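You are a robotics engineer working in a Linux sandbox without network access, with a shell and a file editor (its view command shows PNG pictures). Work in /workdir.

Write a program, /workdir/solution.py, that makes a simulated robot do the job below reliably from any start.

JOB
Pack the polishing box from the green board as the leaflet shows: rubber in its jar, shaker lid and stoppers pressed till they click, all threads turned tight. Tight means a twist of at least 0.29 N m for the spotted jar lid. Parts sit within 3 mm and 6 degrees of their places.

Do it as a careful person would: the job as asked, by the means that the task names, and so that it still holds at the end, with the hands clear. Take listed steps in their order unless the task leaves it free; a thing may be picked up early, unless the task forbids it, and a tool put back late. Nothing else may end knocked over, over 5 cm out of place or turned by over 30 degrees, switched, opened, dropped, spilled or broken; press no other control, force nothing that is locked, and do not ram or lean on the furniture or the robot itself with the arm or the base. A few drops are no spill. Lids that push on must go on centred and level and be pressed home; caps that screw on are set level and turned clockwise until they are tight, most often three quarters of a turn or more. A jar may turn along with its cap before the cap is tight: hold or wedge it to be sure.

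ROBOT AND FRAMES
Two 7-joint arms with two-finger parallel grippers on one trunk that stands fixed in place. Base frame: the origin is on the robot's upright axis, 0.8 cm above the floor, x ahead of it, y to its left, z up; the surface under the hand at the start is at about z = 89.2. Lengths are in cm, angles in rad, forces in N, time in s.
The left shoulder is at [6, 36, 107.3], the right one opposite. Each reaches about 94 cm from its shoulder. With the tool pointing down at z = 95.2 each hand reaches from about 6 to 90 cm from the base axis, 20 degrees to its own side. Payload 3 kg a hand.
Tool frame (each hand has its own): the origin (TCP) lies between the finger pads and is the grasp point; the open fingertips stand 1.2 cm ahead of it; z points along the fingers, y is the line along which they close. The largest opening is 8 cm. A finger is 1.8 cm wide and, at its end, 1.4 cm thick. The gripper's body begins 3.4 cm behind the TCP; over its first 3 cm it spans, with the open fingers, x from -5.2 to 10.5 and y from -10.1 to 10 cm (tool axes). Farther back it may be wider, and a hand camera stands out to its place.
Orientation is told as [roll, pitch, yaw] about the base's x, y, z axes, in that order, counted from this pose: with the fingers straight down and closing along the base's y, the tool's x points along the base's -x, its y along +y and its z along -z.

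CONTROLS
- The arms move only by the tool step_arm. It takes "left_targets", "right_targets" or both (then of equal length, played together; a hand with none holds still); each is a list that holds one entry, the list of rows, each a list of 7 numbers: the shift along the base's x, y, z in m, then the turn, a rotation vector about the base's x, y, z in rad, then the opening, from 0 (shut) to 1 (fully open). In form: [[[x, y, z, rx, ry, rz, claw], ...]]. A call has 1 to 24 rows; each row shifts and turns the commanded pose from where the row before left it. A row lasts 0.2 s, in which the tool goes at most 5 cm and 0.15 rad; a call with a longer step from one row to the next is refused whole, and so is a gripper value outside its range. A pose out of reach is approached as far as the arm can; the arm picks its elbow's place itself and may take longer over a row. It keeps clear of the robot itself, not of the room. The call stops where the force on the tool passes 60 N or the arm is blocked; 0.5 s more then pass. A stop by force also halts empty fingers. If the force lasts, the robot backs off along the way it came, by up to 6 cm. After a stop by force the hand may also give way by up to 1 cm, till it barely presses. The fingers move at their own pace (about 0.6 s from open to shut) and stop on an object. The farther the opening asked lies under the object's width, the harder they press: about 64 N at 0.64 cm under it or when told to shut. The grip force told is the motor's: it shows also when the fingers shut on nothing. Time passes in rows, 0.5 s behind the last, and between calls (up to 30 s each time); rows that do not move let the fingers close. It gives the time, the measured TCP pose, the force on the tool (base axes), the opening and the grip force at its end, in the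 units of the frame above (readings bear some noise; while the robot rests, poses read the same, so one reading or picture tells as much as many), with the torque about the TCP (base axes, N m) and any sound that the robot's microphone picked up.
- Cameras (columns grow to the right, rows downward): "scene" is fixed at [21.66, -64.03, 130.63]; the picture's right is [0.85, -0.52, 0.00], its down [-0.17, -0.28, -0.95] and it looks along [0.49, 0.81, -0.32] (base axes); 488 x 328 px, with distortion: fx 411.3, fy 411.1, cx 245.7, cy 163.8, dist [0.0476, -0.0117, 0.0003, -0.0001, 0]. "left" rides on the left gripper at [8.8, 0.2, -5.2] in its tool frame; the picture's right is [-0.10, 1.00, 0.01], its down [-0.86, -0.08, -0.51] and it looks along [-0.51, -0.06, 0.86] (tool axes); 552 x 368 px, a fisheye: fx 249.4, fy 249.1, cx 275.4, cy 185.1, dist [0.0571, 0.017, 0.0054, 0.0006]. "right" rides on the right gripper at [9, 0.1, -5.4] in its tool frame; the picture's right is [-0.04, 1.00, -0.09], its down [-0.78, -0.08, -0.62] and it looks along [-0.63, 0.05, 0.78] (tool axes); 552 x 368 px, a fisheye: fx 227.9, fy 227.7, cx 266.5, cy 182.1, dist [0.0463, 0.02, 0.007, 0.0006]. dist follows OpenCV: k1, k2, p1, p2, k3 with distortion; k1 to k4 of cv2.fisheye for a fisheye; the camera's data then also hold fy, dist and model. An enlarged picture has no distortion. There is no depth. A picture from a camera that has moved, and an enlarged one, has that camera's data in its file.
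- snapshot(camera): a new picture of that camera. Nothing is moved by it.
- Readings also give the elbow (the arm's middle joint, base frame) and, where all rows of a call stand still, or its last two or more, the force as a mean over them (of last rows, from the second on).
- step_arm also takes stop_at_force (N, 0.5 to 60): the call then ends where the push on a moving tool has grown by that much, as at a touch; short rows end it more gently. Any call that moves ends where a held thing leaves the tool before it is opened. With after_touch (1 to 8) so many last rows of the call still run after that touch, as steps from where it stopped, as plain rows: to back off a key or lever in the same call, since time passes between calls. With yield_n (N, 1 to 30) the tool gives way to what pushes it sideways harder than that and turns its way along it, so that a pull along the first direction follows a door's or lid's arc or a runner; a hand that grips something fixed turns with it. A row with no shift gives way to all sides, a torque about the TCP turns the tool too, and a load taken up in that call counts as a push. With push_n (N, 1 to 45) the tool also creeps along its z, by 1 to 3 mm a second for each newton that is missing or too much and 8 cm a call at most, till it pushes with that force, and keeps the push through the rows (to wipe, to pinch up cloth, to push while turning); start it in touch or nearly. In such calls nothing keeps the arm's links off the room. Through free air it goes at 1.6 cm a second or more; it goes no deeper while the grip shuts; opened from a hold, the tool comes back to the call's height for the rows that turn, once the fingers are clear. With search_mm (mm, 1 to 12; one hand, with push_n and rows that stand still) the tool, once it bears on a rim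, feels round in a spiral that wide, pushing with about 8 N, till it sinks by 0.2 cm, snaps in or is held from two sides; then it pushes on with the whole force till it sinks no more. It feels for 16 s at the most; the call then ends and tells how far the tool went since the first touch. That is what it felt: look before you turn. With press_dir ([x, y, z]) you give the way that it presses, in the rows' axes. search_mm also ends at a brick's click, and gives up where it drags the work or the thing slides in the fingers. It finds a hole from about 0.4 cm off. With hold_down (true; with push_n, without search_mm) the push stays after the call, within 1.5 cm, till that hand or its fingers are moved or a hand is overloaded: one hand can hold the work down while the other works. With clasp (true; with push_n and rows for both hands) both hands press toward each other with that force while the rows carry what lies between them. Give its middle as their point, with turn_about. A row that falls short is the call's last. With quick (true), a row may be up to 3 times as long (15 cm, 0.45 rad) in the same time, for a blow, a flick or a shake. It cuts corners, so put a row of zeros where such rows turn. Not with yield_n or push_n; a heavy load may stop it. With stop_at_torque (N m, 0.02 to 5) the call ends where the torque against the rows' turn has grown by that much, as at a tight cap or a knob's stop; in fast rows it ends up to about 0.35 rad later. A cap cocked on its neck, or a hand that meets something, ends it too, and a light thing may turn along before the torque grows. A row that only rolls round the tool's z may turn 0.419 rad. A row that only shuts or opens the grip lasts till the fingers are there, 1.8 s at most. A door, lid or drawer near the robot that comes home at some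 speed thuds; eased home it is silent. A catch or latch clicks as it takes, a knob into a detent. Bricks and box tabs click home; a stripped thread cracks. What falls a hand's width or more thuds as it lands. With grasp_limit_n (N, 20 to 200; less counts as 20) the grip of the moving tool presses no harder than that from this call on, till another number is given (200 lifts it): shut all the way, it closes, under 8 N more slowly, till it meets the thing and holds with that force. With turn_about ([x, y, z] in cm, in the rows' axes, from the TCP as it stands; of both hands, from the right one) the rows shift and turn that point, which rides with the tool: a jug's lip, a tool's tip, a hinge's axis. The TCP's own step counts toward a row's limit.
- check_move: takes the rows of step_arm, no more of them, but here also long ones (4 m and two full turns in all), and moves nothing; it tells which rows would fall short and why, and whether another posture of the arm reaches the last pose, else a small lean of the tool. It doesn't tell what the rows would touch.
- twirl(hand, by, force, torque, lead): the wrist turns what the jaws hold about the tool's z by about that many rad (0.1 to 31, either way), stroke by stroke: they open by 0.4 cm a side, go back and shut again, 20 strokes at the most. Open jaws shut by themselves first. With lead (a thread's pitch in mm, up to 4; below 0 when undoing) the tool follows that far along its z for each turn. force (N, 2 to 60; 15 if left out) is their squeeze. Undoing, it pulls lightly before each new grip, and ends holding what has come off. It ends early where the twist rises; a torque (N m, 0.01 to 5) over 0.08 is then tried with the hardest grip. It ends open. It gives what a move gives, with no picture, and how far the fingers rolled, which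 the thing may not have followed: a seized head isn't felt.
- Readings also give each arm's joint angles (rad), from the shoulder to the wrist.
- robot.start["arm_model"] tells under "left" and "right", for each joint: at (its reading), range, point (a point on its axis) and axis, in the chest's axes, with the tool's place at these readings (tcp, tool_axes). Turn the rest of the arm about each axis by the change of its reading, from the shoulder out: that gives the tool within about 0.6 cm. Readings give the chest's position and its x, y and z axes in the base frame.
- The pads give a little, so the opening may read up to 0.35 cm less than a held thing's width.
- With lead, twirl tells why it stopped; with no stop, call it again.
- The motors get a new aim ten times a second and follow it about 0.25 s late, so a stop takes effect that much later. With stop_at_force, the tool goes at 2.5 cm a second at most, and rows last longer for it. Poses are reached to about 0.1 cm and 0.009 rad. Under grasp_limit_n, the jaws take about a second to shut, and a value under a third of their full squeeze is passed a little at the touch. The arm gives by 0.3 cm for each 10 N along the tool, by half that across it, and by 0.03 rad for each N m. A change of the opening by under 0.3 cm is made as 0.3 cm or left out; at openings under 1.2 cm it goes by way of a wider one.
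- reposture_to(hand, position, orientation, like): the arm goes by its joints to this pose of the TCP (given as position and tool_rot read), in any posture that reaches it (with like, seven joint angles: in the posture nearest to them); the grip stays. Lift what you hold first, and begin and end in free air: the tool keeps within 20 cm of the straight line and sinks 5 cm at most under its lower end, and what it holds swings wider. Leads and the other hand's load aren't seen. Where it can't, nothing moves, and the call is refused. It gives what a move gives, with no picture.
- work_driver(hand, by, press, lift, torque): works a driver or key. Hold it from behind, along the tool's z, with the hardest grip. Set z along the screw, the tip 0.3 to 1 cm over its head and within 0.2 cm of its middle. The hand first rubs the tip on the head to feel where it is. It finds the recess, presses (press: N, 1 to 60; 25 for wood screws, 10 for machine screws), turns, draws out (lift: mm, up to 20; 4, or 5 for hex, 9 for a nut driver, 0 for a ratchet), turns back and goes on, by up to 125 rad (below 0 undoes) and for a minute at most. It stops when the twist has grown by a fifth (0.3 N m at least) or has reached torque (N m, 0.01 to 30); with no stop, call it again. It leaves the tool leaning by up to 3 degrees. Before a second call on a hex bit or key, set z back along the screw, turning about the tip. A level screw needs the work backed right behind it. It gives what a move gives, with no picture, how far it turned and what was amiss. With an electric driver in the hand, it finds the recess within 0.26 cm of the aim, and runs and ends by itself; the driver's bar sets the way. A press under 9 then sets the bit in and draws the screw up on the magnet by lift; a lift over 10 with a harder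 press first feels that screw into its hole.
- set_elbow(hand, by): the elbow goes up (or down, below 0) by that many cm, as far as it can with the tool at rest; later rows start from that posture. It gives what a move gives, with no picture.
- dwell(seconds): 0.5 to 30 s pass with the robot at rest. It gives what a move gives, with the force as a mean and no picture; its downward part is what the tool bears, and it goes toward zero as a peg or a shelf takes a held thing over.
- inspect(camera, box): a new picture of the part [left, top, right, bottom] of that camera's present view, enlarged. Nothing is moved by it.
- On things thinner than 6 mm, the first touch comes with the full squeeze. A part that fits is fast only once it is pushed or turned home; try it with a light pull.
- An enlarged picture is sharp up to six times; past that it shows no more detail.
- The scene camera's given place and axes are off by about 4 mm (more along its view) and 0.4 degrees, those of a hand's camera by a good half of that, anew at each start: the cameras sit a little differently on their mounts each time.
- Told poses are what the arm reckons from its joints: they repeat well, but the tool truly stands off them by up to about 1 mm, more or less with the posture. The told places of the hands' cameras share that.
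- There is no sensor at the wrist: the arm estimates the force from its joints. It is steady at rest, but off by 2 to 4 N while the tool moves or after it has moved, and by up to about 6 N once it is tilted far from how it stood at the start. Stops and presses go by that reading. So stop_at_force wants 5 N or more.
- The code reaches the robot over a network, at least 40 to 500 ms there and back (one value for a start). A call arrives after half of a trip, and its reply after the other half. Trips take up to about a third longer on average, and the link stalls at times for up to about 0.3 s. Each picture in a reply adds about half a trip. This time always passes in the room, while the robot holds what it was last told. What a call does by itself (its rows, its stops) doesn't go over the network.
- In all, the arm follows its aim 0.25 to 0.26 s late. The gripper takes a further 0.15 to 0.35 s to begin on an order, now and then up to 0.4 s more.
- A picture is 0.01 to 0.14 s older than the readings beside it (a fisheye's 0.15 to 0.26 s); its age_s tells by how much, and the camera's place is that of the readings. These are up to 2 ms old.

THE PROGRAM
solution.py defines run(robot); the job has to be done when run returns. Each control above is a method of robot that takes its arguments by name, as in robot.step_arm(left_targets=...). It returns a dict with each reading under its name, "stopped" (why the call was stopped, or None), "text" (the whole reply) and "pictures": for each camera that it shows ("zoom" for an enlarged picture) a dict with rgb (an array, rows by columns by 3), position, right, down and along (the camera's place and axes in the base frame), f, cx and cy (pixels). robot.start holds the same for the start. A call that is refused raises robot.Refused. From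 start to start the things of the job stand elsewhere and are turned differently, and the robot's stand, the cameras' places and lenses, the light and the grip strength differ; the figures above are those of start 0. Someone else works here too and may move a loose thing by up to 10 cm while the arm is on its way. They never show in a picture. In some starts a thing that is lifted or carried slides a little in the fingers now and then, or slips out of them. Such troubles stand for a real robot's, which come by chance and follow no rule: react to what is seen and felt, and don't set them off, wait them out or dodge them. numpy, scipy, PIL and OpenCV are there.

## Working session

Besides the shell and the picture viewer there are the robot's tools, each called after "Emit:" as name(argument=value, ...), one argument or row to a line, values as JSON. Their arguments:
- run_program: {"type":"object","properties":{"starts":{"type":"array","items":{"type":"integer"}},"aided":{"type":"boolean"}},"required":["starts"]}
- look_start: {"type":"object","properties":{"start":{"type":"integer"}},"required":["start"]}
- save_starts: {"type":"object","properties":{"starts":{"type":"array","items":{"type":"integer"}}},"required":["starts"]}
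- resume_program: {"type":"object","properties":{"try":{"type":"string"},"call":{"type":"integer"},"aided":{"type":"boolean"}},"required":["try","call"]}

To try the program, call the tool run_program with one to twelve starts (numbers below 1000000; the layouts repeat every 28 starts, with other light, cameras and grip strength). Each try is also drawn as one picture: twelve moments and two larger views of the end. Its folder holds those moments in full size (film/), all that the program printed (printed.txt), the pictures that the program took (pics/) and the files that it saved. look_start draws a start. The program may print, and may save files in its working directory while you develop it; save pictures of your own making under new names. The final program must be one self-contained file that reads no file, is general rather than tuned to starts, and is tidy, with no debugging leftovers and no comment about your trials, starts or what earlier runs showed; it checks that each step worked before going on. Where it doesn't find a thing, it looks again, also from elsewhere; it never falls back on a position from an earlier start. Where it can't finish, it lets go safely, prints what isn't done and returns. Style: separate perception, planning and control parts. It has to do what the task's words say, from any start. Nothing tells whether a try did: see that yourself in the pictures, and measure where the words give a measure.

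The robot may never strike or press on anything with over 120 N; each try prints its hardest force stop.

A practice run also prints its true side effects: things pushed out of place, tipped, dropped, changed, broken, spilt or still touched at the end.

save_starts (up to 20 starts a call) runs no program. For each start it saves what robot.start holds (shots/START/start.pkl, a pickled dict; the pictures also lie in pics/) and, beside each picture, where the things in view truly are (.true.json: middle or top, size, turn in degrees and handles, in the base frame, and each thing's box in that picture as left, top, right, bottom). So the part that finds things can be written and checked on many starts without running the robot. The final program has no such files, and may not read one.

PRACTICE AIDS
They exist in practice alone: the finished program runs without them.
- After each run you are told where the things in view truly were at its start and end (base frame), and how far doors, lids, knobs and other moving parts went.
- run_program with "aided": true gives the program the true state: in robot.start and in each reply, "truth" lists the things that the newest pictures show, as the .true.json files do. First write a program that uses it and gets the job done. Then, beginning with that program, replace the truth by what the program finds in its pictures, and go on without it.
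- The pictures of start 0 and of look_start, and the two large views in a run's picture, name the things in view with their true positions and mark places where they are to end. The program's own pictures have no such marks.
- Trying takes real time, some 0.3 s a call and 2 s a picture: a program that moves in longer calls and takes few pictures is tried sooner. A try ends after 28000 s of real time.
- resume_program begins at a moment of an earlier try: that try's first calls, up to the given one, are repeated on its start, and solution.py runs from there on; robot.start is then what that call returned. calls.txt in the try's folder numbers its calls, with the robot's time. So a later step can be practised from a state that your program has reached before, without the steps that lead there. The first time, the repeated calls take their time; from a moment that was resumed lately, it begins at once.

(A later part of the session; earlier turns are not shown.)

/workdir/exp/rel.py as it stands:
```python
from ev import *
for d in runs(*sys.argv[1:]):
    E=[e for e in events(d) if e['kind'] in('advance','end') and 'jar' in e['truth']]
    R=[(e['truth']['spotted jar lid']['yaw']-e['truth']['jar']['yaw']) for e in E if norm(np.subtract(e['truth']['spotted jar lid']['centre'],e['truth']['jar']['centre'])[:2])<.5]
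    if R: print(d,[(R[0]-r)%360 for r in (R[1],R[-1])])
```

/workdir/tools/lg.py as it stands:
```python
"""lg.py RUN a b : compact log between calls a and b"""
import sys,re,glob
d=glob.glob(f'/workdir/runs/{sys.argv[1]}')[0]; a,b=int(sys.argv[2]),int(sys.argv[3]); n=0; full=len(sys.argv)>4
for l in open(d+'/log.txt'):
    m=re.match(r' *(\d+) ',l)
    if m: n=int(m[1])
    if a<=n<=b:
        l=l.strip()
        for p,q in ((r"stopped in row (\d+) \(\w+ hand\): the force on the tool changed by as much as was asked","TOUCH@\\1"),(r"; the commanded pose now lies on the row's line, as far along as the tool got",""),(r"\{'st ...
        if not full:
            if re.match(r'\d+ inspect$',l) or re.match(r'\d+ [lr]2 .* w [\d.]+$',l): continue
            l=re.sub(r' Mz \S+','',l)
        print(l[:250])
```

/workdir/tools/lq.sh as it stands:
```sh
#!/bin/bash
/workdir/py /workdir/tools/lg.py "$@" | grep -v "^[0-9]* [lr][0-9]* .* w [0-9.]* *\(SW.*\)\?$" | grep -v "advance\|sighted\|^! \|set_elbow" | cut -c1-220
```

```bash
cd /workdir; ./py tools/sm.py 036; ./py exp/rel.py 036
```

```text
== 036_start100
 doubt cork block; doubt stopper;. | . | 139 lid r[43,37] rest | 166 lid r[38,38] g45 0.59 | . | . | 301 stick r[0,0,45,-45] rest | . | . | . | . | . | 432 stopper r[0,0]s | . | 493 stopper l[45,-23,45,-45] rest | 529 stopper l[-7,-8,45,-45] rest | . | 590 brush r[-7,-8] !The box is packed. | END 609 1153.9 cpu 130.5250537
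== 036_start101
. | . | 95 lid l[5,23] g65 0.69 | . | . | 236 stick l[0,0,45,-45] rest | . | 282 block r[-30,60,0,0] rest | 311 block l[0,0]? | . | . | . | . | . | . | 479 brush r[-8,-8] !The box is packed. | END 499 1062.1 cpu 79.22796319
== 036_start102
. | . | 90 lid l[-8,-8] g41 0.6 | . | . | 221 block l[0,0] rest | 250 oil r[7,8] rest | 282 polish r[7,8] rest | . | 332 block l[0,0]? | . | . | . | 425 stopper l[23,-68]s | 464 stopper r[45,-23,30,-60] rest | . | 520 stopper l[45,-23,30,-60] rest | . | 581 brush l[7,8] !The box is packed. | END 606 1136.2 cpu 111.0722331
== 036_start103
. | . | 96 lid l[0,0] g58 0.79 | . | . | 229 stick r[0,0,45,-45] rest | . | 280 block l[0,0]? | . | 334 oil r[7,8] SLIP !right arm stopped on its way. | . | 373 spirit r[0,0,45,-45] rest | . | 418 stopper l[0,0]s | . | . | 505 brush l[-7,-8] !The box is packed. | END 526 967.8 cpu 86.495042118
== 036_start104
54 jar l[8,8] SLIP !left arm stopped on its way. | . | 100 rubber l[0,0] !rubber is not where it was. | 118 rubber l[10,0,45,-45] rest | . | 167 lid l[7,8] g34 0.82 | . | . | 297 spirit r[7,8] rest | 329 polish l[7,8] rest | . | . | . | . | . | . | 482 stopper l[0,0] !stopper is not where it was. | . | . | 554 brush l[7,8] !The box is packed. | END 575 1115.9 cpu 94.05775749
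== 036_start105
 doubt polish bottle; doubt shaker lid; doubt stopper;. | . | 123 lid l[7,8] g39 0.68 | . | 228 lid l[30,60] !shaker lid has shifted. | . | 257 stick l[7,8,52,-38] rest | . | . | . | . | . | 390 stopper l[-7,-8]s | . | 453 stopper l[0,0,45,-45] rest | . | 520 brush r[-7,-8] !The box is packed. | END 539 1130.2 cpu 98.75867973
== 036_start106
 doubt polish bottle; doubt shellac stick; doubt stopper; doubt stopper; doubt stopper;. | . | 142 lid l[36,38]s g35 0.0 0.67 | . | . | 334 stick l[0,0,52,-38] rest | 366 stick r[45,-45] SLIP !right arm stopped on its way. | 389 polish r[8,8] rest | 418 stick r[45,-45] SLIP !right arm stopped on its way. | 442 stick l[0,0,-30,60] rest | 477 stick r[-30,60]? | . | 527 polish l[7,8] SLIP !left arm stopped on its way. | . | 572 spirit r[-7,-8] SLIP !right arm stopped on its way. | . | 616 oil r[45,-45]s F3.17s | . | . | . | 731 brush l[-7,-7] !The box is packed. | END 755 1534.6 cpu 140.3209547
== 036_start88
 doubt rubber;. | 80 rubber l[-10,0,45,-45] rest | . | 147 lid l[0,0] g42 0.24 0.12 0.96 | . | . | 386 oil r[7,8] rest | 415 stick r[0,0,45,-45] rest !shellac stick is not where it was. | 433 oil r[7,8] rest | 463 stick r[-8,-8,38,-53] rest | 491 stick r[38,-53]s | . | . | . | 578 spirit r[31,30,45,-45] rest | . | 625 stopper r[45,-23,-23,68] rest | . | 683 stopper r[38,-30,38,-52] rest | . | 744 stopper r[-23,45,23,-68] rest | 769 stopper r[23,-68]s F0.83s F0.81s F0.82s F0.81 !stopper did not go into its place. | 853 stopper r[45,-45]s F0.79 | 898 brush r[-8,-8] !The box is packed. | END 919 1602.4 cpu 136.8565858
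== 036_start96
 doubt oil bottle; doubt shaker;. | . | 131 lid l[-15,-15] g47 0.42 0.89 | 256 shaker l[7,8,45,-45] rest | 289 shaker r[15,15,45,-45] rest SLIP !right arm stopped on its way. | 314 shaker r[8,8,45,-45] rest | . | 369 lid l[35,38]s | 402 stick r[-8,-8,45,-45] rest | . | . | 484 spirit r[0,0,45,-45] rest | 526 spirit r[45,-45] SLIP !right arm stopped on its way. | 564 spirit r[-10,0,45,-45] rest | . | . | 661 oil l[8,8,45,-45] rest | . | . | 742 stopper r[12,68] !stopper did not click. | 797 stopper r[0,0] pop LIMIT !right arm stopped on its way. | . | . | 901 brush r[-8,-8] !The box is packed. | END 921 1665.1 cpu 168.9971469
== 036_start97
 doubt shaker; doubt shaker lid; doubt brush;81 jar l[-7,-8]s | . | 123 lid l[0,0] g55 0.17 0.6 | . | . | 301 oil r[7,8] rest | 334 stick l[0,0,45,-45] rest | 367 stick r[45,-45]s F2.92s F3.02s F3.03s F2.99 !shellac stick did not go into its place. | . | . | . | . | 517 spirit r[0,0,45,-45] rest | . | . | . | . | 646 brush l[23,23] !The box is packed. | END 672 1317.2 cpu 98.67601154
== 036_start98
 doubt oil bottle; doubt polish bottle; doubt brush;. | . | 126 lid l[7,8] g41 0.65 | . | . | 266 stick r[0,0,45,-45] rest !shellac stick was missed. | 291 stick l[0,0,45,-45] rest !shellac stick is not where it was. | 314 stick l[0,0,45,-45] rest !shellac stick is not where it was. | 339 stick l[0,0,45,-45] rest !shellac stick is not where it was. | 363 stick l[0,0,45,-45] rest !shellac stick is not where it was. | 387 stick l[0,0,45,-45] rest !shellac stick is not where it was. | 412 stick l[0,0,45,-45] rest !shellac stick is not where it was. !Stopped: dev limit. !Not done: shellac stick, cork block, polish bottle, sp | END 438 776.9 cpu 96.806728624
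== 036_start99
 doubt spirit bottle; doubt polish bottle; doubt brush;. | . | 122 lid l[0,0] g34 0.0 0.29 0.0 0.32 !spotted jar lid did not get tight. 0.55 | . | 456 brush l[-45,45] rest | 483 lid l[43,32] rest | . | 532 spirit r[0,0] rest | 563 polish r[7,8] rest | . | 614 block r[-23,68,0,0] rest | . | . | . | . | . | . | . | 798 brush l[-22,68] !The box is packed. | END 824 1535.6 cpu 131.7777939
036_start100 [269.0, 269.0]
036_start101 [269.0, 269.0]
036_start102 [270.0, 270.0]
036_start103 [270.0, 270.0]
036_start104 [271.0, 271.0]
036_start105 [271.0, 271.0]
036_start106 [263.0, 263.0]
036_start88 [270.0, 270.0]
036_start96 [270.0, 270.0]
036_start97 [270.0, 270.0]
036_start98 [269.0, 269.0]
036_start99 [270.0, 270.0]
```

```bash
cd /workdir && tools/lq.sh 036_start96 715 835 | cut -c1-230
```

```text
< run oil bottle: [64.32,-20.96,97.18] tilt 0 err [0.02,-0.06,-0.02] tt 0
< shows_down True [0.9,0.46]
< confirm oil bottle: [64.32,-20.96,97.18] tilt 0 err [0.02,-0.06,-0.02] tt 0
> run stopper: [47.86,-29.8,92.15] tilt 0 err [-0.24,0.1,-0.05] tt 0 right leans [15,15] w 2.1 at [0.49,0,1.54] cost 2.8 to [70.63,-8.46,102.38] SEAT
724 r12 [48.44,-30.19,93.74] [0,0.26,-0.71] F [1,0,0] w 3.35 sf
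725 r3 [48.44,-30.19,93.73] [0,0.26,-0.71] F [1,0,0] w 1.86 {grasp_limit_n: 45}
< take stopper: [48.06,-29.91,92.18] tilt 0 err [-0.04,-0.01,-0.02] tt 0
726 r6 [48.47,-30.23,97.28] [0,0.26,-0.71] F [-1,0,0] w 1.86   stopper1@[48.2,-29.9,95.8] y86 t0
727 r24 [67.37,-11.03,106.5] [-0.04,0.2,1.29] F [-1,1,-1] w 1.86   stopper1@[67.4,-11.3,105] y-159 t5
728 r7 [70.58,-7.9,107.19] [0.01,0.26,1.63] F [1,1,-1] w 1.86   stopper1@[70.6,-8.3,105.7] y-140 t0
< regard stopper: [70.6,-8.37,105.62] tilt 0 err [0,-0.07,-0.08] tt 0 match 0.67
730 r5 [70.66,-7.96,105.56] [0,0.27,1.63] F [1,1,0] w 1.86   stopper1@[70.7,-8.4,104.1] y-140 t1
< regard stopper: [70.63,-8.5,104.1] tilt 1 err [0.03,-0.1,-0.1] tt 1 match 0.62
> lower [70.58,-8,103.94]
733 r19 [70.61,-8.02,103.83] [-0.01,0.26,1.62] F [2,1,-2] w 1.86 sf TOUCH@18 stopper1@[70.7,-8.5,102.4] y-140 t1
< lower True left -0.11
< run stopper: [70.63,-8.46,102.38] tilt 0 err [-0.07,0.04,-0.02] tt 0
< shows_down True [1.11,0.69]
< confirm stopper: [70.63,-8.46,102.38] tilt 0 err [-0.07,0.04,-0.02] tt 0
> press stopper: [70.63,-8.46,102.38] tilt 0 err [-0.07,0.04,-0.02] tt 0
740 r13 [70.59,-8.43,104.61] [0,0,1.1] F [0,-1,1] w 0 sf TOUCH@13
741 r4 [70.62,-8.45,104.46] [-0.01,-0.01,1.1] F [-2,-3,24] w 0 {push_n: 25} heard: snap stopper1@[70.7,-8.5,102.2] y-140 t0
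< press None stopper: [70.63,-8.46,102.38] tilt 0 err [-0.07,0.04,0.18] tt 0
> run stopper: [65.55,-33.18,92.07] tilt 60 err [0.45,-0.18,-0.13] tt 0 right leans [12,68] w 2.1 at [0.72,0,1.33] cost 3.1 to [67.34,-14.98,102.38] SEAT
749 r15 [64.98,-33.14,93.27] [0.19,0.14,-0.17] F [0,0,0] w 4 sf
750 r3 [64.97,-33.16,93.32] [0.19,0.14,-0.17] F [0,2,-1] w 2.05 {grasp_limit_n: 45}
< take stopper: [65.74,-33.04,92.06] tilt 60 err [0.64,-0.04,-0.14] tt 0
751 r8 [64.94,-33.15,98.14] [0.19,0.14,-0.17] F [0,1,-2] w 2.01   stopper2@[65,-33,97] y-70 t0
752 r19 [67.73,-15.56,106.8] [0,1.18,-1.16] F [0,-1,0] w 2.01   stopper2@[67.3,-14.7,106.2] y-131 t60
< regard stopper: [67.45,-14.92,105.55] tilt 0 err [0.15,-0.22,-0.75] tt 60 match 0.55
754 r4 [67.55,-15.71,105.33] [0,1.18,-1.16] F [-1,0,0] w 2.01   stopper2@[67.1,-14.8,104.8] y-131 t60
< regard stopper: [67.34,-15.16,104.26] tilt 0 err [0.24,-0.36,-0.54] tt 60 match 0.86
756 r2 [67.33,-15.54,105.11] [0,1.18,-1.16] F [-1,0,0] w 2.01   stopper2@[66.9,-14.7,104.6] y-131 t60
< regard stopper: [67.19,-15.05,104.09] tilt 1 err [0.19,-0.35,-0.51] tt 60 match 0.86
760 r2 [67.5,-15.53,105.07] [0,1.18,-1.16] F [-3,-1,2] w 2.01   stopper2@[67.1,-14.6,104.5] y-131 t60
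761 r2 [67.43,-15.61,105.18] [0,1.18,-1.16] F [-1,0,1] w 2.01   stopper2@[67,-14.7,104.6] y-131 t60
> lower [67.42,-15.57,103.44]
762 r19 [67.42,-15.61,103.61] [0,1.18,-1.16] F [0,1,1] w 2.01 sf TOUCH@14 stopper2@[67,-14.7,103.1] y-132 t60
< lower True left 0.17
763 r2 [67.41,-15.6,103.61] [0,1.18,-1.16] F [0,1,1] w 4.03   stopper2@[67.2,-14.7,103] y-135 t73
< run stopper: [67.34,-14.98,102.38] tilt 0 err [0.14,-0.28,-0.62] tt 73
< shows_down True [0.72,0.7]
< confirm stopper: [67.34,-14.98,102.38] tilt 0 err [0.14,-0.28,-0.62] tt 73
> press stopper: [67.34,-14.98,102.38] tilt 0 err [0.14,-0.28,-0.62] tt 73
772 r13 [67.34,-14.96,105.34] [0,0,1.11] F [0,0,1] w 0 sf TOUCH@7
773 r4 [67.45,-14.97,105.3] [-0.02,-0.01,1.11] F [-2,-3,23] w 0 {push_n: 25}
774 r4 [67.56,-14.95,105.26] [-0.03,-0.01,1.11] F [-4,-4,42] w 0 {push_n: 45}  stopper2@[67.4,-14.7,103] y-135 t76
775 r4 [67.61,-14.99,105.25] [-0.03,-0.01,1.1] F [-2,-6,45] w 0 {push_n: 45}
776 r2 [67.61,-14.99,105.25] [-0.03,-0.01,1.1] F [-2,-6,46] w 0   spirit bottle@[67.5,-14.9,97.2] y4 t1
780 r5 [67.37,-14.96,105.31] [-0.01,0,1.11] F [2,-1,6] w 0   stopper2@[67.3,-14.7,102.9] y-135 t73
PRINT Looking again: the stopper did not click.
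< follow_box [63.2,-13.4,91.08] true [63.2,-13.4,93.6] board [63.32,-13.44,91.08] true [63.4,-13.5,91.8]
> locate stopper: [67.36,-14.93,102.38] tilt 0 err [0.06,-0.23,-0.62] tt 74
< locate stopper: [70.67,-8.46,102.29] tilt 0 err [-0.03,0.04,0.09] tt 0
> run stopper: [70.67,-8.46,102.29] tilt 0 err [-0.03,0.04,0.09] tt 0 right leans [0,0] w 2.1 at [0,0,1.3] cost 2.5 to [67.36,-14.93,102.38] SEAT
804 r12 [70.76,-8.17,103.24] [0,0,1.1] F [1,0,0] w 5.08 sf
805 r3 [70.77,-8.17,103.35] [-0.01,0,1.1] F [0,0,1] w 1.95 {grasp_limit_n: 45} heard: pop stopper1@[70.6,-8.4,102.4] y-140 t0
< take stopper: [70.76,-8.16,101.99] tilt 0 err [0.16,0.24,-0.41] tt 0
806 r6 [70.73,-8.14,107.15] [0,0,1.1] F [0,0,-1] w 1.95   stopper1@[70.6,-8.4,106.2] y-140 t0
807 r7 [67.32,-14.93,106.85] [0,0,1.1] F [0,1,0] w 1.95   stopper1@[67.2,-15.2,105.8] y-140 t0
< regard stopper: [67.33,-14.92,105.6] tilt 0 err [0.13,0.28,-0.2] tt 0 match 0.57
809 r5 [67.41,-14.92,106.2] [-0.01,0,1.1] F [-2,-3,15] w 1.95   stopper1@[67.3,-15.2,105.2] y-140 t1 stopper2@[67.3,-14.6,102.9] y-135 t77
811 r3 [67.44,-14.85,106.14] [-0.01,-0.01,1.11] F [-1,-4,35] w 1.95   stopper2@[67.3,-14.6,102.9] y-135 t81
812 r2 [67.44,-14.76,106.09] [-0.01,-0.01,1.1] F [-1,-3,43] w 1.95   stopper1@[67.3,-15,105.1] y-141 t3
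< regard stopper: [67.45,-14.75,104.84] tilt 0 err [0.15,0.25,-0.26] tt 3 match 0.74
814 r3 [67.41,-14.96,105.48] [-0.01,-0.01,1.1] F [-2,-3,48] w 2.01   stopper1@[67.3,-15.2,105.1] y-144 t9 stopper2@[67.4,-14.7,103] y-134 t85
< regard stopper: [67.43,-14.95,104.63] tilt 1 err [0.23,0.25,-0.47] tt 9 match 0.60
817 r2 [67.61,-14.87,105.55] [-0.01,-0.01,1.1] F [0,1,6] w 1.98  the force on the tool passed its limit at 65 N (the readings are from after the stop)
> set_aside
818 r17 [51.09,5.01,94.05] [0.01,0,1.74] F [1,0,-1] w 1.98   stopper2@[51.2,4.7,93.6] y-108 t9 stopper1@[70.9,-12.4,96.7] y163 t60
< regard stopper: [51.07,4.98,93.43] tilt 6 err [-0.13,0.28,-0.17] tt 9 match 1.00
821 r5 [51.18,5.07,92.46] [0,0.1,1.74] F [1,0,1] w 1.98   stopper2@[51.3,4.7,92.1] y-107 t4
< regard stopper: [51.09,5.05,91.85] tilt 0 err [-0.11,0.25,-0.25] tt 4 match 1.00
> lower [51.14,5.12,91.58]
825 r15 [51.16,5.15,91.4] [0,0.1,1.74] F [0,-1,0] w 1.98 sf TOUCH@10 stopper2@[51.3,4.8,91.1] y-107 t4
< lower True left -0.18
826 r2 [51.16,5.15,91.4] [0,0.1,1.74] F [0,-1,0] w 3.97   stopper2@[51.3,4.9,91] y-107 t0
PRINT Looking again: the right arm stopped on its way.
```

```bash
cd /workdir && tools/lq.sh 036_start98 266 320 | cut -c1-200; cat exp/tk.py
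```

```text
< press None shaker lid: [69.94,12.32,98.4] tilt 0 err [-0.16,0.02,0.2] tt 0
> run shellac stick: [67.26,-3.36,92.04] tilt 90 err [-0.04,0.14,0.04] tt 90 right leans [0,0,45,-45] w 6 at [0,-1.3,0] cost 5.9 to [51.34,1.87,90.85] rest
276 r10 [67.35,-3.49,93.9] [0,0,1.34] F [2,-2,1] w 6.8 sf TOUCH@9
PRINT Looking again: the shellac stick was missed.
< follow_box [73.89,10.82,91.4] true [73.9,10.8,93.9] board [74.09,10.75,91.4] true [74.1,10.8,92.1]
> locate shellac stick: [67.42,-3.48,92.02] tilt 90 err [0.12,0.02,0.02] tt 90
< locate shellac stick: [67.28,-3.43,92.01] tilt 90 err [-0.02,0.07,0.01] tt 90
> run shellac stick: [67.28,-3.43,92.01] tilt 90 err [-0.02,0.07,0.01] tt 90 left leans [0,0,45,-45] w 6 at [0,-1.3,0] cost 6.6 to [45.73,-17.35,90.85] rest
PRINT Looking again: the shellac stick is not where it was.
< follow_box [73.91,10.86,91.4] true [73.9,10.8,93.9] board [74.07,10.77,91.4] true [74.1,10.8,92.1]
> locate shellac stick: [67.23,-3.39,92.01] tilt 90 err [-0.07,0.11,0.01] tt 90
< locate shellac stick: [67.37,-3.54,92.01] tilt 90 err [0.07,-0.04,0.01] tt 90
> run shellac stick: [67.37,-3.54,92.01] tilt 90 err [0.07,-0.04,0.01] tt 90 left leans [0,0,45,-45] w 6 at [0,-1.3,0] cost 5.8 to [45.65,-17.27,90.85] rest
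from ev import *
ims=[]
for a in sys.argv[1:]:
    d,n=a.split(':'); E=[e for e in events(d) if e['kind']=='view' and e['n']>=int(n) and 'take' in e['stack']][:2]; V=[]
    for e in E:
        s=scene_of(e); p=s.parts[e['part']]; v=view_of(e); V.append(v); sc,pose=Finder(s,p,V,True).refine(p.pose); f=Finder(s,p,[v],True); t=true_of(e,p)
        print(e['n'],round(sc,2),round(f.match(pose),2),'prior',round(f.match(p.pose),2),pose.p-p.pose.p,pose.axis,'share',f.outline(v,pose)[2],'paint',f.paint_votes(v,pose,np.zeros((1,3)),True),'ends',f.ends_there(v,pose),t['centre'],t.get('tilt'))
        ims+=[draw(v,(f.outline(v,p.pose)[0],(0,255,0)),(f.outline(v,pose)[0],(255,0,0)))]
sheet(ims,cols=2)
```

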